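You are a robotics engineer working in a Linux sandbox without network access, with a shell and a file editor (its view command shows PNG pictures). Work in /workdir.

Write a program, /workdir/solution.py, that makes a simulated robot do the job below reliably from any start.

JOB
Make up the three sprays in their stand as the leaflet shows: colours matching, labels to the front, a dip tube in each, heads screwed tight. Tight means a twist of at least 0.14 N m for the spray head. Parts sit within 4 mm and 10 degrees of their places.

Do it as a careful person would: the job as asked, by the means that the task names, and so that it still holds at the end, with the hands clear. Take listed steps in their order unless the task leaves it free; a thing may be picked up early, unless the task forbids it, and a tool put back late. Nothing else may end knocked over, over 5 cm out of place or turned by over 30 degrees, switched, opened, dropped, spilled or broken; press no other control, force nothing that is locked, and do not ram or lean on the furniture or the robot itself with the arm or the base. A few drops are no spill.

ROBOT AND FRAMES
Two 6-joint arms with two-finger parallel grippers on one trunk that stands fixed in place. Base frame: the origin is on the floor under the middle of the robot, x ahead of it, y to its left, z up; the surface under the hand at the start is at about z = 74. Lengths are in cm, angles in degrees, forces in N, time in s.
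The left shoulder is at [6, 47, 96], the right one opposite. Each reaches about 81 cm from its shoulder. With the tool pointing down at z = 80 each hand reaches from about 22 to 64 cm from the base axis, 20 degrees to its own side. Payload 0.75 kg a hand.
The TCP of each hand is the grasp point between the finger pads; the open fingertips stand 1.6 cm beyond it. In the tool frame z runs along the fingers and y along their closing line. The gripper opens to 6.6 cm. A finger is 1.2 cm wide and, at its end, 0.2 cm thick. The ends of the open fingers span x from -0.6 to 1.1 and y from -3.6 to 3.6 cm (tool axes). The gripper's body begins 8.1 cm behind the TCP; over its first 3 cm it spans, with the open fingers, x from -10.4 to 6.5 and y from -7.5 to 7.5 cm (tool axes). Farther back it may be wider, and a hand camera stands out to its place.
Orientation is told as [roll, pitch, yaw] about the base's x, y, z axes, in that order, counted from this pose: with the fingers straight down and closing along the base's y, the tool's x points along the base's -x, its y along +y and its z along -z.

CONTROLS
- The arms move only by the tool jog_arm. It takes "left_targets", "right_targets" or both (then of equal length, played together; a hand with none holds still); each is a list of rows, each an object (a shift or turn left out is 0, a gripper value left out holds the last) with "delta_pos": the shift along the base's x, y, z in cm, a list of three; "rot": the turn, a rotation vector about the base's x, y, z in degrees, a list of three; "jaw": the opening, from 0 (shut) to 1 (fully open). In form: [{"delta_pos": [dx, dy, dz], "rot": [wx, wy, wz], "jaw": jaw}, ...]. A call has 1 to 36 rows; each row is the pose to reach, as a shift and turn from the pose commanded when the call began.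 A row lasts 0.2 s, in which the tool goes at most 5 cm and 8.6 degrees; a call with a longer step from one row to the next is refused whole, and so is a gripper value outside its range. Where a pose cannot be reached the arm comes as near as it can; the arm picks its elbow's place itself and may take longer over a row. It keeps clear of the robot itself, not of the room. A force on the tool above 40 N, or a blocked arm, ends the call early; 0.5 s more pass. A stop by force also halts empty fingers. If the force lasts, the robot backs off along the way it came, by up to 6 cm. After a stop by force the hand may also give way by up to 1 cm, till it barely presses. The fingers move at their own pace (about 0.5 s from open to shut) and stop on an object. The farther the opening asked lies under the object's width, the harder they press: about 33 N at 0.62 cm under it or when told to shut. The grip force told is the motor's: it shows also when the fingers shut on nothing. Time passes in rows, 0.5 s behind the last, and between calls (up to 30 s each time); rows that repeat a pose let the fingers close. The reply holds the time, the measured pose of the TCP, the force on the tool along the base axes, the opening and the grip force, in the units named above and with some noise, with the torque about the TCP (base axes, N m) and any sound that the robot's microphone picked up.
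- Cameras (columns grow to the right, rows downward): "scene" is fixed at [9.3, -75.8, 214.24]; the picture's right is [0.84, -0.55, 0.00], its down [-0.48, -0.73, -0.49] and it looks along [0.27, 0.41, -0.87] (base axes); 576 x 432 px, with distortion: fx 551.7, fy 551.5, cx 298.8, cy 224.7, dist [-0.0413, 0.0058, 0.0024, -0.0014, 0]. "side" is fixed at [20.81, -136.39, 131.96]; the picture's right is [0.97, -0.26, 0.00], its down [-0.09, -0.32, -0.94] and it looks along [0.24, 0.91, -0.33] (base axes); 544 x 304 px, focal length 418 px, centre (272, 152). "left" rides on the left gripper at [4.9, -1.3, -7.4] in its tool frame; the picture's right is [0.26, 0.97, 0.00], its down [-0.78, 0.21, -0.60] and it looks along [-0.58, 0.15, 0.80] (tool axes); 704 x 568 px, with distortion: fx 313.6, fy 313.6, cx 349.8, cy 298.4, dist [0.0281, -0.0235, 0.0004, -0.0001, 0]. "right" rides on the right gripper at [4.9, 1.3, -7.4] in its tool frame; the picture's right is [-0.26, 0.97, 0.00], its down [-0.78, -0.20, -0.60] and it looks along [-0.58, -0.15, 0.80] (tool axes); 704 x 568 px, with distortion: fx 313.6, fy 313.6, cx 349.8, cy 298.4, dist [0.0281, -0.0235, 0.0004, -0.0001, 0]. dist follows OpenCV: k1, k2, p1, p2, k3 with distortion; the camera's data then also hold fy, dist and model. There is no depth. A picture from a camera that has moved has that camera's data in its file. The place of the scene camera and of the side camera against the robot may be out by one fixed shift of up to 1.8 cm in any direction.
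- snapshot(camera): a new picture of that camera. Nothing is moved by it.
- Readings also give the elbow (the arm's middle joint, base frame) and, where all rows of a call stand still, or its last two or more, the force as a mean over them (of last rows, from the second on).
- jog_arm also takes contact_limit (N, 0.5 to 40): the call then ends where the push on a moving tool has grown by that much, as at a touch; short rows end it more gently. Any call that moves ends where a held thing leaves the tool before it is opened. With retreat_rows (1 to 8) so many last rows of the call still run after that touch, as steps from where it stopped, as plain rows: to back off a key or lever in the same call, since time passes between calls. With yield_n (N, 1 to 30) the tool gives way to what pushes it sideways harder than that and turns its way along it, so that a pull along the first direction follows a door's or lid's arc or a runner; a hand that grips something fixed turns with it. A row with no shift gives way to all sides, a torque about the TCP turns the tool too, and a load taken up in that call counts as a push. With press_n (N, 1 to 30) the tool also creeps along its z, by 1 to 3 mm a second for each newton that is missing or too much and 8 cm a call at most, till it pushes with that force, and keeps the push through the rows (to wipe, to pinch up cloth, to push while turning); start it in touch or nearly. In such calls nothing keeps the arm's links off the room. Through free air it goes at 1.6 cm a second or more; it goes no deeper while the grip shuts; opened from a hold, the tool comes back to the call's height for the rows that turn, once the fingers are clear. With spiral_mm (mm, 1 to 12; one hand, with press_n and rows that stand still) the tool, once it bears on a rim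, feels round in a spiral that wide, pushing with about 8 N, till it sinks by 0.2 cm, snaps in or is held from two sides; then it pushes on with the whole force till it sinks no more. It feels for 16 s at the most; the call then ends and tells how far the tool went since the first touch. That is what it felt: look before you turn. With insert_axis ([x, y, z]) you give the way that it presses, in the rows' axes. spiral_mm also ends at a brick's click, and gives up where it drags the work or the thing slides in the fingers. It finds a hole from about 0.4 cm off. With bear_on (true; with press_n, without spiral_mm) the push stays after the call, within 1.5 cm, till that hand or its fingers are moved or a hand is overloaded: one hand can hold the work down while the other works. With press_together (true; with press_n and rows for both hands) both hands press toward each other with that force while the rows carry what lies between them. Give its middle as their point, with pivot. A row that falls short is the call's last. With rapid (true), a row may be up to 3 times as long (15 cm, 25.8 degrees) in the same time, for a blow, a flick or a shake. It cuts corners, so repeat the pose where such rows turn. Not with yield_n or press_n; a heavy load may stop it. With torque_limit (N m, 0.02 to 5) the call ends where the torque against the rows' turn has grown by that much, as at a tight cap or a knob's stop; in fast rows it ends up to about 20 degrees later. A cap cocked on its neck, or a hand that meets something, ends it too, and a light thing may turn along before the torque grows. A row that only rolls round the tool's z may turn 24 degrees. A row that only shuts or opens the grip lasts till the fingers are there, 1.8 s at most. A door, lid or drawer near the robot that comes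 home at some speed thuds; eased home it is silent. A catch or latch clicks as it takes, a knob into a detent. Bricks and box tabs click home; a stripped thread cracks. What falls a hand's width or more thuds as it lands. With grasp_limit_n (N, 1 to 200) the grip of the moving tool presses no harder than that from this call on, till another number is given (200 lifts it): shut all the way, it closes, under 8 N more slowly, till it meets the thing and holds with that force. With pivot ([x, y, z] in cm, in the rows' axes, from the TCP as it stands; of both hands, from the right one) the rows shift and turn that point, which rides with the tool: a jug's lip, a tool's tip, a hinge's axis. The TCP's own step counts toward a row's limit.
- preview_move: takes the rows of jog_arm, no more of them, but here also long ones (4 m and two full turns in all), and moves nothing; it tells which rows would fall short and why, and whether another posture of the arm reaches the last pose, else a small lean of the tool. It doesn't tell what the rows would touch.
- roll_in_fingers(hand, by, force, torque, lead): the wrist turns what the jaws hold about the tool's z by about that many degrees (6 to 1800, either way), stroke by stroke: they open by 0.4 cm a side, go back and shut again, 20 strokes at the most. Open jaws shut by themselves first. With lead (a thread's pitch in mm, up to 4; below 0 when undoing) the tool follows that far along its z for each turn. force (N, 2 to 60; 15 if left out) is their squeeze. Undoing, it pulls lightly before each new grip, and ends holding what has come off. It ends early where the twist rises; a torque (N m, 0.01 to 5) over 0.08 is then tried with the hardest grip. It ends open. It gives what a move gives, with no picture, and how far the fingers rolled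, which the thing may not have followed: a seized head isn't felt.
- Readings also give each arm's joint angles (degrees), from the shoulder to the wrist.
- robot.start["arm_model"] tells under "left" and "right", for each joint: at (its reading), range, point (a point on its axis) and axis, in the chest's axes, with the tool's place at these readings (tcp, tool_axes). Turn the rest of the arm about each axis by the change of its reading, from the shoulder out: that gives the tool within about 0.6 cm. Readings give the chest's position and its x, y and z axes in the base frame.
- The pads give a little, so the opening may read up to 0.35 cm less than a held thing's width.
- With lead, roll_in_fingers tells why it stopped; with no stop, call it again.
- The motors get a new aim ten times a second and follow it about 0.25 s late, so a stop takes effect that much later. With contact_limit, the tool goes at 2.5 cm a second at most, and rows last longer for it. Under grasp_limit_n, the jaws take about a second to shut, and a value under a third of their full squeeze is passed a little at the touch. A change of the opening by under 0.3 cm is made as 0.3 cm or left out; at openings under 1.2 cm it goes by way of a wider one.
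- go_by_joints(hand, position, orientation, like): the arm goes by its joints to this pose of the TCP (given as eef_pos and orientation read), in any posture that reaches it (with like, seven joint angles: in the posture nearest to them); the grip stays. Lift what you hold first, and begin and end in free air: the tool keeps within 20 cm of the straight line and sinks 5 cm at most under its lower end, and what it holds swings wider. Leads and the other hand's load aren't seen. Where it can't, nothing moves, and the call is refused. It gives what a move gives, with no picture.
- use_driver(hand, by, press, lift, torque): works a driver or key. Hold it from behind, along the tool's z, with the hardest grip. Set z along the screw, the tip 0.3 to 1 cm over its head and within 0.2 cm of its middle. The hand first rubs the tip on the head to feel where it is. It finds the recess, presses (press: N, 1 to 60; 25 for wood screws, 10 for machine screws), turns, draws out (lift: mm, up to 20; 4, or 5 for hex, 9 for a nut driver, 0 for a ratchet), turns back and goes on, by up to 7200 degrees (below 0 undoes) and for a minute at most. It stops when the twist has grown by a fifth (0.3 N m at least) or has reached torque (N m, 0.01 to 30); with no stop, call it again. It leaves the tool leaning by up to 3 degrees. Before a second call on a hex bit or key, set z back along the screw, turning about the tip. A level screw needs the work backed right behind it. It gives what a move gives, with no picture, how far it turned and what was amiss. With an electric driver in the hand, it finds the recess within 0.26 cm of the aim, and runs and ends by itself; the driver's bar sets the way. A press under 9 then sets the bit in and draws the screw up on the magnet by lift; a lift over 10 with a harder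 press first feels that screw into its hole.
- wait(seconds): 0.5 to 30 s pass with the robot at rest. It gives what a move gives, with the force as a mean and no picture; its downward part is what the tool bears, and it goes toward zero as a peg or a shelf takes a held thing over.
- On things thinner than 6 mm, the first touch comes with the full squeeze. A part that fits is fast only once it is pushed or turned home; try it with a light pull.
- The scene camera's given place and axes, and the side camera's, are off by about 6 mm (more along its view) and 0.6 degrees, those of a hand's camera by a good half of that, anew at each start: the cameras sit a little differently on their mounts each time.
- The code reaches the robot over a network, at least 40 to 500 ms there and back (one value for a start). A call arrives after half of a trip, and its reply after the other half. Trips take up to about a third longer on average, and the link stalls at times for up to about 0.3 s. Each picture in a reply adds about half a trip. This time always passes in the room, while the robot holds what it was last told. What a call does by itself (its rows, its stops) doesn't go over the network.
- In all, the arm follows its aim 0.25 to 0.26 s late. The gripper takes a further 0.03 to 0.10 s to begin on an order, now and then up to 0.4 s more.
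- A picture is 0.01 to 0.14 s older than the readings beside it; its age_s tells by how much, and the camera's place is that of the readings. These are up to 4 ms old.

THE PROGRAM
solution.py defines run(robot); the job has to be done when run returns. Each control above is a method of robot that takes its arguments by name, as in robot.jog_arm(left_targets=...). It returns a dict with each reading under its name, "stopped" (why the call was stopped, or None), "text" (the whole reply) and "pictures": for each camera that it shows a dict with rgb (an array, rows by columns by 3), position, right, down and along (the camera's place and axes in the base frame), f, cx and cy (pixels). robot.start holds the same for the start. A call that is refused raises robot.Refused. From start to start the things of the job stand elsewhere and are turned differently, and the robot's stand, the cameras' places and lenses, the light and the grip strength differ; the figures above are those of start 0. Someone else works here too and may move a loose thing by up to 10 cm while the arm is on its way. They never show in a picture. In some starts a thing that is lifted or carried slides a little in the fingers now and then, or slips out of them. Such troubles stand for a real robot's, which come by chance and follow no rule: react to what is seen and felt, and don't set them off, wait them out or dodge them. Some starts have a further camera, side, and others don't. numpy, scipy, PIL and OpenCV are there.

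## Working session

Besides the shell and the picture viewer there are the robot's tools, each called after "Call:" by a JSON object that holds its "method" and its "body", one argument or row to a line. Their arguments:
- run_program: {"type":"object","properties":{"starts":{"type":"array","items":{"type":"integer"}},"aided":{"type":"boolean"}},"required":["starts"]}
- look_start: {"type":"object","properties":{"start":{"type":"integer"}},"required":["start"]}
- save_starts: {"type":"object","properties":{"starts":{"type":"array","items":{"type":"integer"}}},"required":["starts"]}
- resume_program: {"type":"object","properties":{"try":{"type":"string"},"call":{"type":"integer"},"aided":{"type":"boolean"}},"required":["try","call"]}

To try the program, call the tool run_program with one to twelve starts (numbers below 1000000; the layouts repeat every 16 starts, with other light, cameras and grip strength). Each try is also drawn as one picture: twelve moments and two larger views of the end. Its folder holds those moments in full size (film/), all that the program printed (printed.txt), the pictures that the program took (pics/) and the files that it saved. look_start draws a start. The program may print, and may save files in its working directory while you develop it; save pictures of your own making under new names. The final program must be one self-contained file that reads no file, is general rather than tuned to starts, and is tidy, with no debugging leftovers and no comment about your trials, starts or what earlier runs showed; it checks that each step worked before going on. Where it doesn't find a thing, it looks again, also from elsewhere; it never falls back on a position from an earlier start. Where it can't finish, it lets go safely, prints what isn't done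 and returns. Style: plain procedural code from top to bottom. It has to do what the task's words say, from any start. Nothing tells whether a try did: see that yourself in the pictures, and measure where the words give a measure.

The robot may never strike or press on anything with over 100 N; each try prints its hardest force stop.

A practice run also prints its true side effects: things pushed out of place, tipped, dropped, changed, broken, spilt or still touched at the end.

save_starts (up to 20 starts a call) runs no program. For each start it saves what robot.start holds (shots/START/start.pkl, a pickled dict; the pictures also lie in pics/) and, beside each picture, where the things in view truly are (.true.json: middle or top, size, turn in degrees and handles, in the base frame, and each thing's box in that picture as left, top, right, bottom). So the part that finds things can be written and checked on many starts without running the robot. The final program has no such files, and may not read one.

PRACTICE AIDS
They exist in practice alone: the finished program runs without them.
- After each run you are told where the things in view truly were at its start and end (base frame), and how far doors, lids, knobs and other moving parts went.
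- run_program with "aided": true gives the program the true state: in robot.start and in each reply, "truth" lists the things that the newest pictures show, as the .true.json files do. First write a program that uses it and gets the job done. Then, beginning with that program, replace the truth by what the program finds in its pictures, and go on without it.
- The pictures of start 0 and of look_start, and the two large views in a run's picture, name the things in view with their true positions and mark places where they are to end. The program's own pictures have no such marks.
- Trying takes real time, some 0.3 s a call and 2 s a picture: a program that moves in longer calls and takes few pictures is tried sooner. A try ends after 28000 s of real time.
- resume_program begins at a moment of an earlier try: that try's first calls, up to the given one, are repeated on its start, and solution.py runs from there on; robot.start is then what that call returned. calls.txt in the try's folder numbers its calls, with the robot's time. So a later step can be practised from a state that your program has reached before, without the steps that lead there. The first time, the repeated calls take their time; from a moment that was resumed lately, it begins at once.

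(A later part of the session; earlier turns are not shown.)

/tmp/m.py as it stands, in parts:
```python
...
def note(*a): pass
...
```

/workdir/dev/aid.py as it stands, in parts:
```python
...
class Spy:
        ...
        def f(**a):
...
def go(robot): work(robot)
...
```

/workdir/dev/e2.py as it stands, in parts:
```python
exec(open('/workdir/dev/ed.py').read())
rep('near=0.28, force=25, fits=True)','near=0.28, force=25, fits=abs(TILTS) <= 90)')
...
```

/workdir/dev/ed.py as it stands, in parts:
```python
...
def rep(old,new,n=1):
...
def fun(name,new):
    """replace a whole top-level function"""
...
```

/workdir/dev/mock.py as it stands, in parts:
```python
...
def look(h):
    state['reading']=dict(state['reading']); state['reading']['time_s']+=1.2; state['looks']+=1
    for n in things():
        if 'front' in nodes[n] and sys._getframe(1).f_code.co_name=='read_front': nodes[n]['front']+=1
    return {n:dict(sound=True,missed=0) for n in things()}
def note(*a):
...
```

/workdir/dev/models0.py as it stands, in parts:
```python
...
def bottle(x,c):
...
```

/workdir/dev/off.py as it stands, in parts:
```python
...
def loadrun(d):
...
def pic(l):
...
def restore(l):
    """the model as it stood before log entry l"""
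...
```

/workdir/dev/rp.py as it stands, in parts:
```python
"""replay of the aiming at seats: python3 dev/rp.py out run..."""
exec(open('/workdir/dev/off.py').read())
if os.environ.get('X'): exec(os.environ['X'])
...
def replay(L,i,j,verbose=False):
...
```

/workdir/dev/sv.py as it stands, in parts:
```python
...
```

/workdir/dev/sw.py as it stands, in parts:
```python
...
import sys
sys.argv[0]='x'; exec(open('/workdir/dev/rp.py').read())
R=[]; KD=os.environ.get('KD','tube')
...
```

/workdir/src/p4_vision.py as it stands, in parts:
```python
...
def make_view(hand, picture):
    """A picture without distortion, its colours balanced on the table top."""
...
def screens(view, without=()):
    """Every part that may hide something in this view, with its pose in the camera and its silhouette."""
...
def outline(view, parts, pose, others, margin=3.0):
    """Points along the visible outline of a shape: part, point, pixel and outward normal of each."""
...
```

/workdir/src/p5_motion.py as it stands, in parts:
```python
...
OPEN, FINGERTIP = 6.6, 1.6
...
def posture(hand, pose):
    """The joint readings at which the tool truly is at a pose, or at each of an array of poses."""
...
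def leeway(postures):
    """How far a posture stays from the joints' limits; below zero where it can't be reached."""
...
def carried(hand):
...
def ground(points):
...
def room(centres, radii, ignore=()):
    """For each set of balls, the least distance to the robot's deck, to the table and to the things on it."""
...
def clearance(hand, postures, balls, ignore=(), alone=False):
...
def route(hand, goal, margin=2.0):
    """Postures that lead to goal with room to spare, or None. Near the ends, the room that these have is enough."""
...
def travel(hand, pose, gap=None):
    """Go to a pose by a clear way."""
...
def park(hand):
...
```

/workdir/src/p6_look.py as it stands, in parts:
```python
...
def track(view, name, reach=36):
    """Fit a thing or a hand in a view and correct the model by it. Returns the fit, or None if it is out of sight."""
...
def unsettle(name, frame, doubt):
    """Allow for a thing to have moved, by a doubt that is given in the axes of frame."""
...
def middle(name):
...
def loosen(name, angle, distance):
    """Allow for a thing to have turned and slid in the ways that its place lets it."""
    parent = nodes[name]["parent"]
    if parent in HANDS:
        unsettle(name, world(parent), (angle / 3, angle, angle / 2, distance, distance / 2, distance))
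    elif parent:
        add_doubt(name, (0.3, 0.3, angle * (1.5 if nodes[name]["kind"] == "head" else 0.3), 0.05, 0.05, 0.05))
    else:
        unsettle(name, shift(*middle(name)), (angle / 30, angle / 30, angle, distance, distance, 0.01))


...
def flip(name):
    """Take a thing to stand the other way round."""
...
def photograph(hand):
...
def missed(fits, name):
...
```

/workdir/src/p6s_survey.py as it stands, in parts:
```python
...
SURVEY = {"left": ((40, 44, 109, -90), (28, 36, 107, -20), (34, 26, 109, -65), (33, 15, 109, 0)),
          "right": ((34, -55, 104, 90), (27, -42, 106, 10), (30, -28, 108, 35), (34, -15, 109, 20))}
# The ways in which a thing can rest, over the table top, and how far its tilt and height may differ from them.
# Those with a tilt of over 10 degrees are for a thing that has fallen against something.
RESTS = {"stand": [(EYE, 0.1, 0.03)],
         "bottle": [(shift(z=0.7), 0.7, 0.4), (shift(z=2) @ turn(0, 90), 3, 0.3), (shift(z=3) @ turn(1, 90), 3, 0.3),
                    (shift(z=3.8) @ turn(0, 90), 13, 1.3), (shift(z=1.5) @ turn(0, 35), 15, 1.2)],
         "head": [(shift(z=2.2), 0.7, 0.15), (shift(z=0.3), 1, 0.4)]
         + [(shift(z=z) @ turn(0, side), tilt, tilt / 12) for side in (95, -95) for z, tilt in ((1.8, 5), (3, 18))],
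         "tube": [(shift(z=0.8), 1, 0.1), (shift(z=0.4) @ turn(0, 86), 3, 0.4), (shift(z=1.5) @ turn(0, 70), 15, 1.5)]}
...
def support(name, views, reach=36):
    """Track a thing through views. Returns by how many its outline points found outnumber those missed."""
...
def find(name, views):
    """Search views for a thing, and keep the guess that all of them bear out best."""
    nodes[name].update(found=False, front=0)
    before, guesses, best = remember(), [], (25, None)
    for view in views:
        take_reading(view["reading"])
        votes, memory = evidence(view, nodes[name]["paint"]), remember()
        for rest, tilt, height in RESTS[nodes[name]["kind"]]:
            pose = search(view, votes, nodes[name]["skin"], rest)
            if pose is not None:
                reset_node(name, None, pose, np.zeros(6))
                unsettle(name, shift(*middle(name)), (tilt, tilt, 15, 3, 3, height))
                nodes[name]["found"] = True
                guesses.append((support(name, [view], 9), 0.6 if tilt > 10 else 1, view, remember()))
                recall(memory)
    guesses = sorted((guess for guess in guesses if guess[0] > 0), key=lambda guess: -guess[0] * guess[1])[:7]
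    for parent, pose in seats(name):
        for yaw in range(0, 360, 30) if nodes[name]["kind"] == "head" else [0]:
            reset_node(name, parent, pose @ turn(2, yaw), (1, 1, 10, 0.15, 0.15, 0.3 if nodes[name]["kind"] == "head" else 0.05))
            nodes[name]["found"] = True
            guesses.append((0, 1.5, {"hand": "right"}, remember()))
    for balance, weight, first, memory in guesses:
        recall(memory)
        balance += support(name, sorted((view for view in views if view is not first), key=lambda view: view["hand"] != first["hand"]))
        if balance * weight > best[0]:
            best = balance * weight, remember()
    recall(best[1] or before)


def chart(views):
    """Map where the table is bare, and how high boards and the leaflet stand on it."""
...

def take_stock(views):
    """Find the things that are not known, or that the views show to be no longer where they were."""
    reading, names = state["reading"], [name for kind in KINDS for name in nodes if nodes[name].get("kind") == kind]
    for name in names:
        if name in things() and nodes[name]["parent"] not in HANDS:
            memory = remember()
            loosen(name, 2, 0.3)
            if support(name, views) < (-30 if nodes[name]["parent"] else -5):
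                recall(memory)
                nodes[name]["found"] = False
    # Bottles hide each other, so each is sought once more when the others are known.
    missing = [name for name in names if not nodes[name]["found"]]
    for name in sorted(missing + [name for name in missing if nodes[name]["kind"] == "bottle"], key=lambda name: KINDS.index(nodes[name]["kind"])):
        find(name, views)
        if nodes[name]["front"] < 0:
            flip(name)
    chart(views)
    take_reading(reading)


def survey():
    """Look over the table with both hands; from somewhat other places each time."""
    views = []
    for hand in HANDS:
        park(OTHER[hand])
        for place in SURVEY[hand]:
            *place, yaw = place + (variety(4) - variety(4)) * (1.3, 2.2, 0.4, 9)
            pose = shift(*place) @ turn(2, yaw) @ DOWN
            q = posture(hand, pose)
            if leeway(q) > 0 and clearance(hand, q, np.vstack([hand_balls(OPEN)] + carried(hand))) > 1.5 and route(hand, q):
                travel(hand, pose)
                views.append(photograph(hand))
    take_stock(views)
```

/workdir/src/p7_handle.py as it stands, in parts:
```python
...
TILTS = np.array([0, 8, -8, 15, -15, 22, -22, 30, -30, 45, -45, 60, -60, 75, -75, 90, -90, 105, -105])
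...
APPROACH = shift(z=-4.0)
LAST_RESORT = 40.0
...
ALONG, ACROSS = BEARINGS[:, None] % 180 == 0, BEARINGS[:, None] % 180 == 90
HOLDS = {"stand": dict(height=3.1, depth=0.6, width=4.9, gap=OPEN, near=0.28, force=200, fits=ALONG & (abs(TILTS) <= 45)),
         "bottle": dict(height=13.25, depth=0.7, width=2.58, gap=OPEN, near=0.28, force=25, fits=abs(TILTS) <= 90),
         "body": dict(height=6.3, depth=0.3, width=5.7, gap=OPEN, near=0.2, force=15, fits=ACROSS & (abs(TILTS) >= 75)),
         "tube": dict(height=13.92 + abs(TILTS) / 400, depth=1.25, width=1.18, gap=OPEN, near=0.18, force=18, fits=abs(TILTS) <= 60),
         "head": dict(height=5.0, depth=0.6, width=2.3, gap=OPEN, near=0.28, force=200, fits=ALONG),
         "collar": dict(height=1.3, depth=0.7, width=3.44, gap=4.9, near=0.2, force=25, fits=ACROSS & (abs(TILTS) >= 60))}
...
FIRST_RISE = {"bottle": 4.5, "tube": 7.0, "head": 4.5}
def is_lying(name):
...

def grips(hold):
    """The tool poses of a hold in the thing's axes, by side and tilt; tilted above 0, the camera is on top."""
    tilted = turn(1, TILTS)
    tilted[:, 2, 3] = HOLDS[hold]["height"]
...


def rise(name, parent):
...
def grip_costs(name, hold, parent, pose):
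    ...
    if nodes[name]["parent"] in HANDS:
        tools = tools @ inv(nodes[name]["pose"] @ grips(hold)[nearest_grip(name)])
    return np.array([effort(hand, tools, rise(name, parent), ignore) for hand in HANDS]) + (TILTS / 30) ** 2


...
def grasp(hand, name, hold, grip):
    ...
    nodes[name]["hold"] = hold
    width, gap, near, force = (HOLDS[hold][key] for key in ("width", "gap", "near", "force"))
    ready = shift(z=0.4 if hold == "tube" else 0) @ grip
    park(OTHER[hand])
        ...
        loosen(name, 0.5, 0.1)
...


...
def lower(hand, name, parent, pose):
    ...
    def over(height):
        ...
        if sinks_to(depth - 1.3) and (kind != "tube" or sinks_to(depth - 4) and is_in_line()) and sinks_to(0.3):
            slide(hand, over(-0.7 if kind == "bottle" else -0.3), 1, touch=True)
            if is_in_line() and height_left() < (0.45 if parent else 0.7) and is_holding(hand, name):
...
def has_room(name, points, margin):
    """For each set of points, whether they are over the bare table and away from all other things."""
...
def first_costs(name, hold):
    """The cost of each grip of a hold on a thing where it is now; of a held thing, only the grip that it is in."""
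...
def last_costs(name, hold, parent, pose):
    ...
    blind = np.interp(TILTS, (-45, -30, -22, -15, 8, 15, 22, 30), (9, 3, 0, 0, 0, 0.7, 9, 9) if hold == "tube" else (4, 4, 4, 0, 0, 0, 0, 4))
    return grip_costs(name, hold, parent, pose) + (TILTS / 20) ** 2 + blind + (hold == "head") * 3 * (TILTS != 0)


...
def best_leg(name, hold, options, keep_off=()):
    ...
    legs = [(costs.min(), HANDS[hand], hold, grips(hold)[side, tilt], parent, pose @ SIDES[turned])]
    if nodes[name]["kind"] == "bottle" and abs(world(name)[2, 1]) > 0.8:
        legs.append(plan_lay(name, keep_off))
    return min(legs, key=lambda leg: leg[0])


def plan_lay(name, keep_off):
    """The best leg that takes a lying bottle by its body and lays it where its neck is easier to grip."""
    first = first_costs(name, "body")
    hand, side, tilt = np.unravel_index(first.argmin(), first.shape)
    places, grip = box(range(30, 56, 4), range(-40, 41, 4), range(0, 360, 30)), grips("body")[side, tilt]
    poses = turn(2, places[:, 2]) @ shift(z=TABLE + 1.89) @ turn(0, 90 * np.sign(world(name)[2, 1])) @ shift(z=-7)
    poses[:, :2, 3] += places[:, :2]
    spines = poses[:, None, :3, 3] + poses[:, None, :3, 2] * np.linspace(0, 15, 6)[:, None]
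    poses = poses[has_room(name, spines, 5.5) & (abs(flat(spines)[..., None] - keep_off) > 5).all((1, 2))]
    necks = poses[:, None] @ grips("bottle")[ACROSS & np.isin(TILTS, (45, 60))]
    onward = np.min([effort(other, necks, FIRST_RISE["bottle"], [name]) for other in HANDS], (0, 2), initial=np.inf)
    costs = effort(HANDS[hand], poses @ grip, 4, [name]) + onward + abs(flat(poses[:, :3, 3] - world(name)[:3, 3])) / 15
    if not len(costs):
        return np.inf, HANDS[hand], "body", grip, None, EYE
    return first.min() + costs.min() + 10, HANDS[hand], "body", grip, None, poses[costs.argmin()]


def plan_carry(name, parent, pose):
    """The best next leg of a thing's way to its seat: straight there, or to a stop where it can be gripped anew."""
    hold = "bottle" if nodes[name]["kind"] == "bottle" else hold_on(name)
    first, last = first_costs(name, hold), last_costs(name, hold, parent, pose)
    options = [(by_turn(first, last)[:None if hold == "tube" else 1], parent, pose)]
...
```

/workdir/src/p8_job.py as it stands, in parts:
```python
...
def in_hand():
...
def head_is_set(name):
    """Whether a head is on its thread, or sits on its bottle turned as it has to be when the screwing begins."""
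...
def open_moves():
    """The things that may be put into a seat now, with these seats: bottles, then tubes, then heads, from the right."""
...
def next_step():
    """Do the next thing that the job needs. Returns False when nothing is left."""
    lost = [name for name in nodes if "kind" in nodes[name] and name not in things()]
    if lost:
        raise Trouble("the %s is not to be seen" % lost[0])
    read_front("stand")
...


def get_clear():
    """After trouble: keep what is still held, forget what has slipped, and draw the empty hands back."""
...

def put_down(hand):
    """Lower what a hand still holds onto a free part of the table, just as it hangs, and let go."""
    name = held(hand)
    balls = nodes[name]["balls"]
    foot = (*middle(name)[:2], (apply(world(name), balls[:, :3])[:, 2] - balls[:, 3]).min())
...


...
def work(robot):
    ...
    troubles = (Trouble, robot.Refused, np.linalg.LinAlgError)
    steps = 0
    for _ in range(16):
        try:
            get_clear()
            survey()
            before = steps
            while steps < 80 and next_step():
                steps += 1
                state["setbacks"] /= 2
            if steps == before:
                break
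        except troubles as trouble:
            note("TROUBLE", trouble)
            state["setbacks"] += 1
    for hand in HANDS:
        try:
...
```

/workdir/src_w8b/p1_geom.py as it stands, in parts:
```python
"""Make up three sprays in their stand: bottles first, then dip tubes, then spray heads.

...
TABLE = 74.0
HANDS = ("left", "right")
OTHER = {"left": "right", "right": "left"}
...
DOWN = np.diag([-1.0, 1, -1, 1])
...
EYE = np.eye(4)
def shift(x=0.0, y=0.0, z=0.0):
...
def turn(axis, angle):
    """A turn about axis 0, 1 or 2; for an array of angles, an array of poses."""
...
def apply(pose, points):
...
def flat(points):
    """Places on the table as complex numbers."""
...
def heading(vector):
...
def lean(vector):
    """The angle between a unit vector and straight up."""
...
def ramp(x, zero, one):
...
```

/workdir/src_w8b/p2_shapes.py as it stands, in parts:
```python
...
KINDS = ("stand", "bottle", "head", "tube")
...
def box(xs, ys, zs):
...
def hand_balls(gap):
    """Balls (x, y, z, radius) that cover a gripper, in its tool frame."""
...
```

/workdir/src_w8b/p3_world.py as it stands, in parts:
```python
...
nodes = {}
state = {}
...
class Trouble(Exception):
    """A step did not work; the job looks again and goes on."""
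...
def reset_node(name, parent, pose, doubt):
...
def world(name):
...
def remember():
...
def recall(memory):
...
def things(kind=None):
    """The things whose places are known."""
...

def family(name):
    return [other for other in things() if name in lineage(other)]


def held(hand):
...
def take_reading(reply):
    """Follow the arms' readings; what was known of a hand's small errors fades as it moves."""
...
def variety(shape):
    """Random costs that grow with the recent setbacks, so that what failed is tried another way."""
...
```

```bash
cd /workdir && sleep 240; cat /tmp/bash_jobs.1000/90875a3715e9/stdout | tail -4
```

```text
bottle 112 xy [0.12 0.21 0.38] z [-0.35 -0.2  -0.07  0.    0.48] yaw [ 0.85  2.45  4.09 22.36] 61:13-18(0.38) 60:24-29(0.37) 101:13-16(0.35) 110:52-59(0.30) 106:68-71(0.30) 73:91-96(0.29)
body 10 xy [0.22 0.31 0.54] z [-0.18 -0.17 -0.02  0.07  0.41] yaw [0.52 0.87 1.73 2.11] 101:45-48(0.54) 67:39-44(0.28) 69:48-53(0.27) 99:37-40(0.26) 106:11-14(0.26) 105:36-39(0.18)
tube 106 xy [0.09 0.2  0.55] z [-0.54 -0.16 -0.02  0.1   0.22] yaw [40.19 81.8  83.91 89.88] 62:178-183(0.55) 62:224-229(0.37) 69:108-113(0.35) 107:139-143(0.28) 107:99-102(0.26) 85:129-134(0.24)
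head 46 xy [0.1  0.17 0.24] z [-0.03  0.    0.05  0.13  0.2 ] yaw [0.69 2.13 3.55 5.03] 101:135-140(0.24) 85:152-157(0.22) 104:169-176(0.18) 68:205-210(0.18) 63:221-230(0.17) 62:273-278(0.16)
```

```bash
cd /workdir && cat > dev/_e.py <<'E'
exec(open('/workdir/dev/ed.py').read())
rep('''        unsettle(name, world(parent), (angle / 3, angle, angle / 2, distance, distance / 2, distance))
''','''        unsettle(name, world(parent), (0.5, angle, 0.8 if nodes[name]["hold"] == "head" else angle / 2, distance, 0.08, distance))
''')
fun('survey','''
def survey():
    """Look over the table; from somewhat other places each time. A hand with a load stays put, unless a thing is lost."""
    resting = [hand for hand in HANDS if held(hand) and not lost()]
    views = [photograph(hand) for hand in resting]
    for hand in [hand for hand in HANDS if hand not in resting]:
        if not resting:
            park(OTHER[hand])
        for place in SURVEY[hand]:
            *place, yaw = place + (variety(4) - variety(4)) * (1.3, 2.2, 0.4, 9)
            pose = shift(*place) @ turn(2, yaw) @ DOWN
            q = posture(hand, pose)
            if leeway(q) > 0 and clearance(hand, q, np.vstack([hand_balls(OPEN)] + carried(hand))) > 1.5 and route(hand, q):
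                travel(hand, pose)
                views.append(photograph(hand))
    reading = state["reading"]
    take_stock(views)
    if not resting:
        chart(views)
    take_reading(reading)
''')
fun('take_stock','''
def take_stock(views):
    """Find the things that are not known, or that the views show to be no longer where they were."""
    for kind in KINDS:
        for name in things(kind):
            if nodes[name]["parent"] not in HANDS:
                memory = remember()
                loosen(name, 2, 0.3)
                if support(name, views) < (-30 if nodes[name]["parent"] else -5):
                    recall(memory)
                    nodes[name]["found"] = False
    # Bottles hide each other, so each is sought once more when the others are known.
    missing = [name for name in lost() if not nodes[name]["found"]]
    for kind in ("stand", "bottle", "bottle", "head", "tube"):
        for name in missing:
            if nodes[name]["kind"] == kind:
                find(name, views)
''')
rep('''    recall(best[1] or before)
''','''    recall(best[1] or before)
    if nodes[name]["front"] < 0:
        flip(name)
''')
rep('''def family(name):''','''def lost():
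    return [name for name, node in nodes.items() if "kind" in node and name not in things()]


def family(name):''')
rep('''    lost = [name for name in nodes if "kind" in nodes[name] and name not in things()]
    if lost:
        raise Trouble("the %s is not to be seen" % lost[0])''','''    if lost():
        raise Trouble("the %s is not to be seen" % lost()[0])''')
# lying things
rep('''         "head": [(shift(z=2.2), 0.7, 0.15), (shift(z=0.3), 1, 0.4)]
         + [(shift(z=z) @ turn(0, side), tilt, tilt / 12) for side in (95, -95) for z, tilt in ((1.8, 5), (3, 18))],''',
'''         "head": [(shift(z=2.2), 0.7, 0.15)] + [(shift(z=z) @ turn(0, side), tilt, tilt / 12) for side in (95, -95)
                                                for z, tilt in ((1.8, 5), (3, 18))] + [(shift(z=0.3), 1, 0.4)],''')
rep('''# Those with a tilt of over 10 degrees are''','''# The second is flat on its side; those with a tilt of over 10 degrees are''')
rep("near=0.18, force=18, fits=abs(TILTS) <= 60)","near=0.18, force=18, fits=abs(TILTS) <= 90)")
rep('''def grips(hold):''','''def opening(name, hold):
    """How far the fingers open for a hold; less for a tube that has fallen among other things."""
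    return 3.2 if hold == "tube" and is_lying(name) else HOLDS[hold]["gap"]


def grips(hold):''')
fun('effort','''
def effort(hand, tools, lift, ignore, gap=OPEN):
    """What it costs to reach each tool pose, to draw back from it and to lift from it; inf where that can't be done."""
    postures = posture(hand, np.array([tools, tools @ APPROACH, shift(z=lift) @ tools]))
    spare = leeway(postures).min(0)
    costs = np.where(spare > 1, 3 * ramp(spare, 14, 0) ** 2 + 2 * ramp(postures[2, ..., 2], 56, 34) ** 2, np.inf)
    good = np.isfinite(costs)
    if good.any():
        free = clearance(hand, postures[:2, good].reshape(-1, 6), hand_balls(gap), ignore, alone=True).reshape(2, -1).min(0)
        costs[good] += np.where(free > -0.8, 3 * ramp(free, 1.5, -0.2) ** 2 + (free < -0.2) * LAST_RESORT * (1 - free), np.inf)
    return costs
''')
rep("effort(hand, tools, rise(name, parent), ignore) for","effort(hand, tools, rise(name, parent), ignore, opening(name, hold)) for")
rep('''    width, gap, near, force = (HOLDS[hold][key] for key in ("width", "gap", "near", "force"))
    ready = shift(z=0.4 if hold == "tube" else 0) @ grip''','''    width, near, force = (HOLDS[hold][key] for key in ("width", "near", "force"))
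    ready, gap = shift(z=0.4 if hold == "tube" else 0) @ grip, opening(name, hold)''')
rep('(hold == "head") * 3 * (TILTS != 0)','(hold == "head") * 5 * (TILTS != 0)')
rep('''    if nodes[name]["kind"] == "bottle" and abs(world(name)[2, 1]) > 0.8:''','''    if abs(world(name)[2, 1]) > 0.8:''')
fun('plan_lay','''
def plan_lay(name, keep_off):
    """The best leg that takes a lying thing from above and lays it where it is easier to grip for standing it up."""
    kind = nodes[name]["kind"]
    hold, next_hold, extra = {"bottle": ("body", "bottle", 10), "tube": ("tube", "tube", 28), "head": ("collar", "collar", 28)}[kind]
    first = first_costs(name, hold)
    hand, side, tilt = np.unravel_index(first.argmin(), first.shape)
    places, grip = box(range(30, 56, 4), range(-40, 41, 4), range(0, 360, 30)), grips(hold)[side, tilt]
    poses = turn(2, places[:, 2]) @ shift(0, 7, TABLE - 0.1) @ RESTS[kind][1][0] @ turn(2, 180 * (world(name)[2, 1] < 0))
    poses[:, :2, 3] += places[:, :2]
    spines = poses[:, None, :3, 3] + poses[:, None, :3, 2] * np.linspace(0, 15, 6)[:, None]
    poses = poses[has_room(name, spines, 5.5) & (abs(flat(spines)[..., None] - keep_off) > 5).all((1, 2))]
    tools = poses[:, None] @ grips(next_hold)[ACROSS & np.isin(TILTS, (45, 60)) & HOLDS[next_hold]["fits"]]
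    # Only the right hand is sure to reach every bottle.
    onward = np.min([effort(other, tools, FIRST_RISE[kind], [name]) + 3 * (other == "left" and kind != "bottle")
                     for other in HANDS], (0, 2), initial=np.inf)
    costs = effort(HANDS[hand], poses @ grip, 4, [name]) + onward + abs(flat(poses[:, :3, 3] - world(name)[:3, 3])) / 15
    if not len(costs):
        return np.inf, HANDS[hand], hold, grip, None, EYE
    return first.min() + costs.min() + extra, HANDS[hand], hold, grip, None, poses[costs.argmin()]
''')
rep('''over(-0.7 if kind == "bottle" else -0.3)''','''over(-0.7 if kind == "bottle" else -0.3 if parent else 0)''')
E
python3 dev/_e.py; cat > dev/_t.py <<'E'
exec(open('/workdir/dev/off.py').read())
sys.argv[0]='x'; exec(open('/workdir/dev/rp.py').read().split('\n',2)[2])
L=loadrun('022_start104')
def vb(k,v,F): print('     lean %.1f'%lean(world('blue head')[:3,2]),nodes['blue head']['pose'][:3,2],nodes['blue head']['pose'][:3,3], [t['tilt'] for t in L[k]['truth'] if t['name']=='spray head'])
replay(L,169,176,vb)
E
python3 dev/_t.py
```

```text
169 right {'blue head': (184, 0.81, 0.3, 0.32)} [-0.83 -0.27  0.1  -0.  ] [-0.6  -0.18 -0.01  0.  ]
     lean 0.3 [-0.   -0.01 -1.  ] [-0.12  0.04  5.56] [0, 0, 0]
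170 right {'stand': (64, 1.0, 0.2, 1.0), 'blue bottle': (12, 0.58, 0.1, 0.54), 'blue head': (158, 0.79, 0.5, 0.28)} [-0.35 -0.12  0.07 -0.  ] [-0.51 -0.07 -0.01 -0.  ]
     lean 0.9 [ 0.   -0.01 -1.  ] [-0.14  0.04  5.57] [1, 0, 0]
171 left {'stand': (93, 0.98, 0.3, 0.92), 'blue bottle': (61, 0.77, 0.6, 0.5), 'blue head': (121, 0.92, 0.5, 0.82)} [-0.36 -0.06  0.04 -0.  ] [-0.5  -0.07 -0.01 -0.  ]
     lean 1.0 [ 0.   -0.01 -1.  ] [-0.08  0.07  5.59] [1, 0, 0]
172 right {'stand': (64, 1.0, 0.2, 1.0), 'blue bottle': (11, 0.64, 0.1, 0.62), 'blue head': (158, 0.78, 0.7, 0.21)} [-0.35 -0.08  0.05 -0.  ] [-0.5  -0.08 -0.01 -0.  ]
     lean 1.0 [ 0.   -0.01 -1.  ] [-0.13  0.05  5.56] [1, 0, 0]
173 left {'stand': (93, 0.98, 0.6, 0.93), 'blue bottle': (61, 0.77, 1.1, 0.53), 'blue head': (120, 0.89, 0.7, 0.82)} [-0.36 -0.06  0.06 -0.  ] [-0.49 -0.08 -0.01 -0.  ]
     lean 3.4 [ 0. -0. -1.] [-0.12  0.04  5.55] [4, 0, 0]
174 right {'stand': (47, 0.98, 0.3, 0.95), 'blue head': (163, 0.76, 0.4, 0.28)} [-0.36 -0.07  0.06 -0.  ] [-0.49 -0.08 -0.01 -0.  ]
     lean 3.4 [ 0.   -0.01 -1.  ] [-0.13  0.05  5.55] [3, 0, 0]
175 left {'stand': (93, 0.98, 0.4, 0.94), 'blue bottle': (59, 0.79, 0.8, 0.55), 'blue head': (112, 0.91, 0.7, 0.85)} [-0.34  0.04  0.14  0.  ] [-0.48 -0.08 -0.01 -0.  ]
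     lean 3.5 [ 0.   -0.01 -1.  ] [-0.14  0.06  5.54] [3, 0, 0]
176 right {'stand': (51, 1.0, 0.6, 1.0), 'blue head': (162, 0.75, 0.4, 0.2)} [-0.34  0.03  0.14  0.  ] [-0.49 -0.08 -0.01 -0.  ]
     lean 3.4 [ 0.   -0.01 -1.  ] [-0.13  0.06  5.54] [3, 0, 0]
```

```bash
cd /workdir && cat > dev/_e.py <<'E'
exec(open('/workdir/dev/ed.py').read())
rep('''    steps = 0
    for _ in range(16):
        try:
            get_clear()
            survey()
            before = steps
            while steps < 80 and next_step():
                steps += 1
                state["setbacks"] /= 2
            if steps == before:
                break
        except troubles as trouble:
            note("TROUBLE", trouble)
            state["setbacks"] += 1
''','''    steps = in_a_row = 0
    for _ in range(30):
        try:
            get_clear()
            # A grip with which nothing works is given up.
            if in_a_row in (4, 7) and in_hand():
                put_down(in_hand()[0])
            survey()
            before = steps
            while steps < 80 and next_step():
                steps, in_a_row = steps + 1, 0
                state["setbacks"] /= 2
            if steps == before:
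                break
        except troubles as trouble:
            note("TROUBLE", trouble)
            state["setbacks"] += 1
            in_a_row += 1
            if in_a_row > 10:
                break
''')
rep('''def put_down(hand):
    """Lower what a hand still holds onto a free part of the table, just as it hangs, and let go."""
    name = held(hand)
    balls = nodes[name]["balls"]''','''def put_down(name):
    """Lower a held thing onto a free part of the table, just as it hangs, and let go."""
    hand, balls = nodes[name]["parent"], nodes[name]["balls"]''')
rep("                put_down(hand)\n","                put_down(held(hand))\n")
E
python3 dev/_e.py; cat > dev/_t.py <<'E'
exec(open('/workdir/dev/off.py').read())
for r,a in ((107,0),(107,8),(102,85),(102,93),(102,119),(102,127),(111,113),(111,121),(107,121),(107,129),(105,135),(100,130),(100,138)):
    L=loadrun('022_start%d'%r); restore(L[a+8] if a==0 else L[a]); V=[]
    for l in L[a:a+8]:
        if l['tag']!='survey': print('??',a,l['tag']); continue
        take_reading(l['read']); V.append(make_view(l['cam'],pic(l)))
    M=lost(); take_stock(V)
    for n in M:
        if n in things():
            o=[]
            for v in V:
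                take_reading(v['reading']); f=track(v,n); o.append(f and '%d/%d w%.2f'%(f['good'],f['missed'],f['weakest']))
            print(r,a,n,np.round(middle(n)),'%.0f'%lean(world(n)[:3,2]),o)
        else: print(r,a,n,'not found')
E
python3 dev/_t.py
```

```text
107 0 dip tube 3 [42. 17. 84.] 0 ['12/6 w0.56', None, '13/9 w0.27', '29/0 w0.84', '21/1 w0.87', None, None, None]
107 8 dip tube 3 [42. 17. 84.] 0 ['12/5 w0.56', None, '8/12 w0.22', '23/4 w0.62', '22/1 w0.90', None, None, None]
102 93 dip tube 2 [29. 26. 75.] 89 ['32/3 w0.88', '68/3 w0.81', '88/1 w0.94', '83/2 w0.86', '16/4 w0.56', None, None, '46/0 w0.93']
102 119 dip tube 1 not found
102 127 dip tube 1 [ 63. -55.  75.] 87 ['9/9 w0.08', None, '14/12 w0.12', None, '35/27 w0.03', '20/14 w0.07', '27/15 w0.05', '4/7 w0.13']
?? 113 lower<place
?? 113 aim<lower<place
111 121 dip tube 3 [ 26. -30.  75.] 89 ['10/3 w0.61', None, '20/0 w1.00', None, '54/1 w0.94', '95/0 w0.96', '72/3 w0.80', '41/0 w0.90']
107 121 dip tube 3 not found
107 129 dip tube 3 [ 19. -14.  75.] 86 [None, '0/4 w0.07', '20/4 w0.56', None, '26/9 w0.26', None, None, None]
105 135 dip tube 1 [ 24. -58.  75.] 89 ['5/7 w0.32', None, '14/5 w0.61', None, '83/0 w0.93', '83/4 w0.75', None, None]
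100 130 dip tube 3 not found
100 138 dip tube 3 [29. 18. 75.] 87 ['13/8 w0.21', '41/21 w0.24', '28/26 w0.04', '33/28 w0.03', '13/9 w0.14', None, None, None]
```

```bash
cd /workdir && cat > dev/_e.py <<'E'
exec(open('/workdir/dev/ed.py').read())
fun('support','''
def support(name, views, reach=36):
    """Track a thing through views. Returns by how many its outline points found outnumber those missed.

    Any straight edge can pass for one side of a tube, so a tube counts only if both its sides are found."""
    balance = 0
    for view in views:
        take_reading(view["reading"])
        result = track(view, name, reach)
        if result:
            worth = ramp(result["weakest"], 0.15, 0.45) if nodes[name]["kind"] == "tube" and not nodes[name]["parent"] else 1
            balance += result["good"] * worth * (result["surprise"] < 6) - result["missed"]
    return balance
''')
E
python3 dev/_e.py; export OMP_NUM_THREADS=1 OPENBLAS_NUM_THREADS=1; (python3 dev/_t.py; python3 dev/sv.py $(cd runs; ls -d 021_*) ) > /tmp/a.txt 2>&1 & python3 dev/sv.py $(cd runs; ls -d 022_* 017_*); wait; cat /tmp/a.txt
```

```text
017_start48 10 18s s0.3/-0 b0.2/-3 h0.8/-0 10.2 b0.1/-1 h0.6/-0 20.2 b0.1/-0 h0.7/-0 30.2
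107 0 dip tube 3 [42. 17. 84.] 0 ['12/6 w0.56', None, '13/9 w0.27', '29/0 w0.84', '21/1 w0.87', None, None, None]
107 8 dip tube 3 [42. 17. 84.] 0 ['12/5 w0.56', None, '8/12 w0.22', '23/4 w0.62', '22/1 w0.90', None, None, None]
102 93 dip tube 2 [29. 26. 75.] 89 ['32/3 w0.88', '68/3 w0.81', '88/1 w0.94', '83/2 w0.86', '16/4 w0.56', None, None, '46/0 w0.93']
102 119 dip tube 1 not found
102 127 dip tube 1 not found
?? 113 lower<place
?? 113 aim<lower<place
111 121 dip tube 3 [ 26. -30.  75.] 89 ['10/3 w0.61', None, '20/0 w1.00', None, '54/1 w0.94', '95/0 w0.96', '72/3 w0.80', '41/0 w0.90']
107 121 dip tube 3 not found
107 129 dip tube 3 not found
105 135 dip tube 1 [ 24. -58.  75.] 89 ['5/7 w0.32', None, '14/5 w0.61', None, '83/0 w0.93', '83/4 w0.75', None, None]
100 130 dip tube 3 not found
100 138 dip tube 3 not found
021_start60 10 20s s0.6/-0 b0.7/24 h0.6/-0 10.8 b0.8/-2 h0.5/-0 20.7 b0.7/-1 h0.5/-0 30.8
021_start61 10 20s s0.4/-1 b0.4/-2 h0.7/-1 10.6 b0.7/0 h0.5/-1 20.6 b0.5/-2 h0.7/-1 30.6
021_start62 10 20s s0.4/0 b0.3/0 h0.6/-0 10.3 b0.1/1 h0.6/-0 20.1 b0.3/0 h0.5/-0 30.1
021_start63 10 20s s0.7/0 b0.6/0 h0.6/-0 10.8 b0.7/-1 h0.6/-0 20.7 b0.6/2 h0.6/-0 30.6
021_start67 10 19s s0.4/0 b0.2/0 h0.7/1 10.3 b0.2 h0.6/0 20.1 b0.1/0 h0.7/1 30.0
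021_start68 10 20s s1.3/0 b1.2/-1 h1.4/-0 11.0 b1.1/-0 h1.3/-0 21.1 b1.2/-3 h1.4/-0 31.3
021_start69 10 19s s0.4/0 b0.5 h0.4/-0 10.5 b0.4/1 h0.4/-0 20.4 b0.4/-1 h0.4/0 30.5
021_start70 10 19s s0.2/0 b0.3 h0.1/0 10.4 b0.3/-1 h0.1/0 20.4 b0.3/-2 h0.2/0 30.2
021_start73 10 19s s0.2/0 b0.2/-1 h0.3/-0 10.2 b0.3 h0.2/-0 20.3 b0.3 h0.2/0 30.2
021_start74 10 19s s0.6/-1 b0.6 h0.4/-0 10.6 b0.7/-1 h0.4/-1 20.7 b0.7/1 h0.4/-1 30.7
021_start85 10 19s s0.4/0 b0.4 h0.5/0 10.5 b0.4/0 h0.5/-0 20.3 b0.4/-1 h0.5/0 30.5
021_start89 10 19s s0.2/0 b0.2/-2 h0.4/-0 10.3 b0.2 h0.3/-0 20.2 b0.2 h0.3/-0 30.3Traceback (most recent call last):
  File "/workdir/dev/sv.py", line 5, in <module>
    L=loadrun(a); L=[l for l in L if l['cam'] in HANDS]; beginlog(L); V=[]; T=[]
                                                         ~~~~~~~~^^^
  File "<string>", line 17, in beginlog
IndexError: list index out of range
```

```bash
cd /workdir && python3 - <<'E'
s=open('dev/mock.py').read()
s=s.replace("    return {n:dict(sound=True,missed=0) for n in things()}","""    v=dict(hand=h,camera=h+' camera',lens=np.array([[313.6,0,349.8],[0,313.6,298.4],[0,0,1]]),image=np.zeros((568,704,1),np.uint8))
    def cnt(n): return len(outline(v,nodes[n]['parts'],inv(world(v['camera']))@world(n),screens(v,[n]))['slope'])
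    class Lazy(dict):
        def __missing__(s,n): s[n]=dict(sound=True,missed=0) if cnt(n)>=12 else None; return s[n]
    return Lazy()""")
open('dev/mock.py','w').write(s)
E
cat > dev/ml.py <<'E'
"""python3 dev/ml.py kind seed count : a thing lying at a random place, mock"""
import sys; A=sys.argv[:]; sys.argv[0]='x'
exec(open('/workdir/dev/mock.py').read())
kind=A[1]; rng=np.random.default_rng(int(A[2])); LG=[]
def note(*a):
    if a[0]=='carry': LG.append('%s %s>%s %s'%(a[2][0],a[3],a[5] or np.round(a[6]),a[7]))
runs=['022_start%d'%k for k in (99,101,106,108,96,104)]
S=[]
for r in runs:
    L=loadrun(r)
    for l in L:
        N=l['model']['nodes']
        if kind=='bottle' and sum(d.get('kind')=='bottle' and d['parent']=='stand' for d in N.values())==3: break
        if kind!='bottle' and l['tag'].startswith('aim<grasp') and sum(d.get('kind')=='tube' and str(d['parent']).endswith('bottle') for d in N.values())==3: break
    S.append(l)
bad=0
for k in range(int(A[3])):
    restore(S[k%len(S)]); state['looks']=0
    n=things(kind)[rng.integers(3)]
    if kind=='head': n=open_moves()[0][0]
    while True:
        pose=shift(rng.uniform(24,56),rng.uniform(-50,35) if kind!='head' else rng.uniform(-55,10),TABLE)@turn(2,rng.uniform(0,360))@shift(0,7 if kind!='head' else 3)@RESTS[kind][1][0]@turn(2,180*rng.integers(2)*(kind!='tube'))
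        B=nodes[n]['balls']; P_=apply(pose,B[:,:3])
        if room(P_,B[:,3],[n,TABLE])>0 and P_[:,0].min()>19 and ground(P_).max()<75: break
    pose=shift(z=ground(P_).max()-TABLE)@pose
    reset_node(n,None,pose,np.zeros(6)); LG.clear(); c=middle(n); t0=time.time(); res='ok'
    try:
        for i in range(8):
            next_step()
            if (head_is_set(n) if kind=='head' else all(nodes[t]['parent'] for t in things(kind))): break
        else: res='LOOP'
    except Trouble as e: res='TROUBLE %s'%e
    bad+=res!='ok'
    print(k,np.round(c[:2]),'dir %.0f room %.1f'%(heading(pose[:3,2]),room(P_,B[:,3],[n,TABLE])),res,'%.0fs'%(time.time()-t0),' | '.join(LG),flush=True)
print('bad',bad)
E
export OMP_NUM_THREADS=1 OPENBLAS_NUM_THREADS=1; python3 dev/sv.py $(cd runs; ls -d 022_*) > /tmp/a.txt 2>&1 & python3 dev/ml.py tube 0 30; wait; cat /tmp/a.txt
```

```text
0 [ 33. -49.] dir -84 room 12.6 ok 1s r tube>blue bottle cost 15.5 tilt 30
1 [51.  2.] dir 173 room 7.6 ok 2s r tube>green bottle cost 1.7 tilt -15 | l tube>blue bottle cost 36.7 tilt 75
2 [54. 17.] dir -89 room 18.0 ok 2s r tube>pink bottle cost 1.1 tilt -15 | r tube>green bottle cost 1.6 tilt -15 | l tube>blue bottle cost 37.5 tilt -75
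3 [54. -3.] dir 18 room 11.6 TROUBLE no hand can bring the dip tube 2 to its place 2s r tube>pink bottle cost 0.0 tilt 0 | r tube>green bottle cost 1.2 tilt -15 | l tube>blue bottle cost inf tilt 0
4 [54. 10.] dir 144 room 17.2 ok 2s r tube>green bottle cost 0.6 tilt 8 | l tube>blue bottle cost 27.6 tilt 60
5 [ 34. -38.] dir 170 room 1.9 ok 1s r tube>blue bottle cost 37.4 tilt 75
6 [ 44. -20.] dir 51 room 1.5 ok 3s r tube>pink bottle cost 0.0 tilt 0 | r tube>green bottle cost 1.8 tilt -15 | r tube>[ 34. -33.] cost 35.9 tilt -75 | r tube>blue bottle cost 15.9 tilt 30
7 [ 48. -31.] dir -134 room 1.0 ok 1s r tube>blue bottle cost 21.2 tilt 45
8 [ 35. -35.] dir 72 room 0.4 TROUBLE no hand can bring the dip tube 1 to its place 0s l tube>blue bottle cost inf tilt 0
9 [ 33. -44.] dir 56 room 1.2 ok 3s r tube>green bottle cost 1.2 tilt -15 | r tube>[ 54. -47.] cost 106.8 tilt 90 | r tube>blue bottle cost 19.7 tilt -45
10 [26.  1.] dir -116 room 1.0 TROUBLE no hand can bring the dip tube 3 to its place 2s r tube>pink bottle cost 0.0 tilt 0 | r tube>green bottle cost 0.6 tilt 8 | l tube>blue bottle cost inf tilt 0
11 [56. -5.] dir 63 room 0.5 ok 1s r tube>green bottle cost 1.2 tilt -15 | l tube>blue bottle cost 30.7 tilt -60
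12 [56. 33.] dir 76 room 24.2 ok 1s l tube>blue bottle cost 15.5 tilt 30
13 [35. 13.] dir 166 room 6.4 ok 1s l tube>blue bottle cost 35.9 tilt 75
14 [27. 10.] dir -116 room 4.8 ok 2s r tube>green bottle cost 1.6 tilt -15 | l tube>[30. 21.] cost 98.5 tilt -90 | l tube>blue bottle cost 18.9 tilt -45
15 [24. 21.] dir -97 room 3.8 ok 2s r tube>green bottle cost 1.2 tilt -15 | l tube>blue bottle cost 37.8 tilt 75
16 [27. 31.] dir -130 room 5.1 ok 3s r tube>pink bottle cost 0.0 tilt 0 | r tube>green bottle cost 0.6 tilt 8 | l tube>blue bottle cost 37.5 tilt 75
17 [ 37. -31.] dir -161 room 1.5 ok 1s r tube>blue bottle cost 38.0 tilt 75
18 [24. 14.] dir 131 room 1.1 ok 1s l tube>blue bottle cost 98.4 tilt 90
19 [ 45. -49.] dir -177 room 1.7 ok 3s r tube>pink bottle cost 0.0 tilt 0 | r tube>green bottle cost 1.7 tilt -15 | r tube>blue bottle cost 19.1 tilt 45
20 [ 52. -46.] dir -147 room 2.4 ok 1s r tube>blue bottle cost 14.5 tilt 30
21 [ 35. -16.] dir -102 room 0.6 ok 3s r tube>pink bottle cost 0.0 tilt 0 | r tube>green bottle cost 1.2 tilt -15 | r tube>blue bottle cost 50.6 tilt 90
22 [ 31. -31.] dir -130 room 2.3 ok 1s r tube>blue bottle cost 42.4 tilt 75
23 [ 27. -24.] dir 121 room 5.0 ok 2s r tube>pink bottle cost 0.6 tilt 8 | r tube>green bottle cost 1.2 tilt -15 | r tube>blue bottle cost 39.2 tilt 75
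24 [52. -2.] dir 14 room 5.2 ok 1s l tube>blue bottle cost 101.2 tilt -90
25 [50.  1.] dir -105 room 8.9 ok 2s r tube>pink bottle cost 0.0 tilt 0 | r tube>green bottle cost 1.7 tilt -15 | r tube>blue bottle cost 16.2 tilt 30
26 [ 27. -17.] dir -122 room 4.0 ok 2s r tube>pink bottle cost 1.1 tilt -15 | r tube>green bottle cost 1.6 tilt -15 | r tube>blue bottle cost 38.5 tilt 75
27 [ 48. -16.] dir -151 room 11.7 ok 1s r tube>[ 54. -13.] cost 35.8 tilt 75 | r tube>blue bottle cost 16.1 tilt 30
28 [ 34. -42.] dir 145 room 1.4 ok 1s r tube>blue bottle cost 26.7 tilt 60
29 [48. 29.] dir -44 room 22.5 ok 2s r tube>pink bottle cost 0.6 tilt 8 | r tube>green bottle cost 1.2 tilt -15 | l tube>blue bottle cost 35.8 tilt -75
bad 3
022_start100 10 21s s1.3/0 b1.2/0 h1.5/0 11.0 b1.0/-0 h1.4/-0 21.1 b1.2/-0 h1.7/-0 31.3
022_start101 10 21s s0.3/0 b0.4 h0.3/0 10.4 b0.4/3 h0.3/0 20.3 b0.4/1 h0.3/0 30.4
022_start102 10 19s s0.0/0 b0.3 h0.3/0 10.2 b0.3/-1 h0.2/0 20.4 b0.3/-2 h0.2/0 30.4
022_start104 10 21s s0.3/-1 b0.2/-2 h0.8/-0 10.2 b0.1/-2 h0.6/-0 20.2 b0.1/-1 h0.7/-1 30.2
022_start105 10 22s s0.2/0 b0.2/-0 h0.3/0 10.2 b0.3 h0.3/0 20.3 b0.2 h0.3/0 30.3
022_start106 10 22s s0.7/-1 b0.7 h0.4/-0 10.8 b0.9/-1 h0.5/-1 20.9 b0.8/1 h0.5/-1 30.8
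022_start107 10 22s s1.2/0 b1.0/1 h1.4/1 10.9 b0.8/1 h1.3/1 20.9 b0.9/-2 h1.4/1 31.1
022_start108 10 20s s0.4/-0 b0.5/-1 h0.6/-0 10.7 b0.6/-2 h0.4/-0 20.6 b0.6/-2 h0.5/-0 30.6
022_start110 10 21s s0.5/-0 b0.4/-1 h0.6/-0 10.4 b0.2/-1 h0.6/-0 20.2 b0.4/-0 h0.6/-0 30.2
022_start111 10 20s s0.5/0 b0.5/-0 h0.6/-0 10.7 b0.6/0 h0.5/-0 20.7 b0.6/3 h0.6/-0 30.5
022_start96 10 20s s0.3/-0 b0.2/-0 h0.7/-0 10.2 b0.1/-2 h0.5/-0 20.2 b0.1/-0 h0.7/-0 30.3
022_start99 10 20s s0.3/0 b0.1/-0 h0.6/1 10.3 b0.2 h0.4/0 20.1 b0.1/-0 h0.5/0 30.1
```

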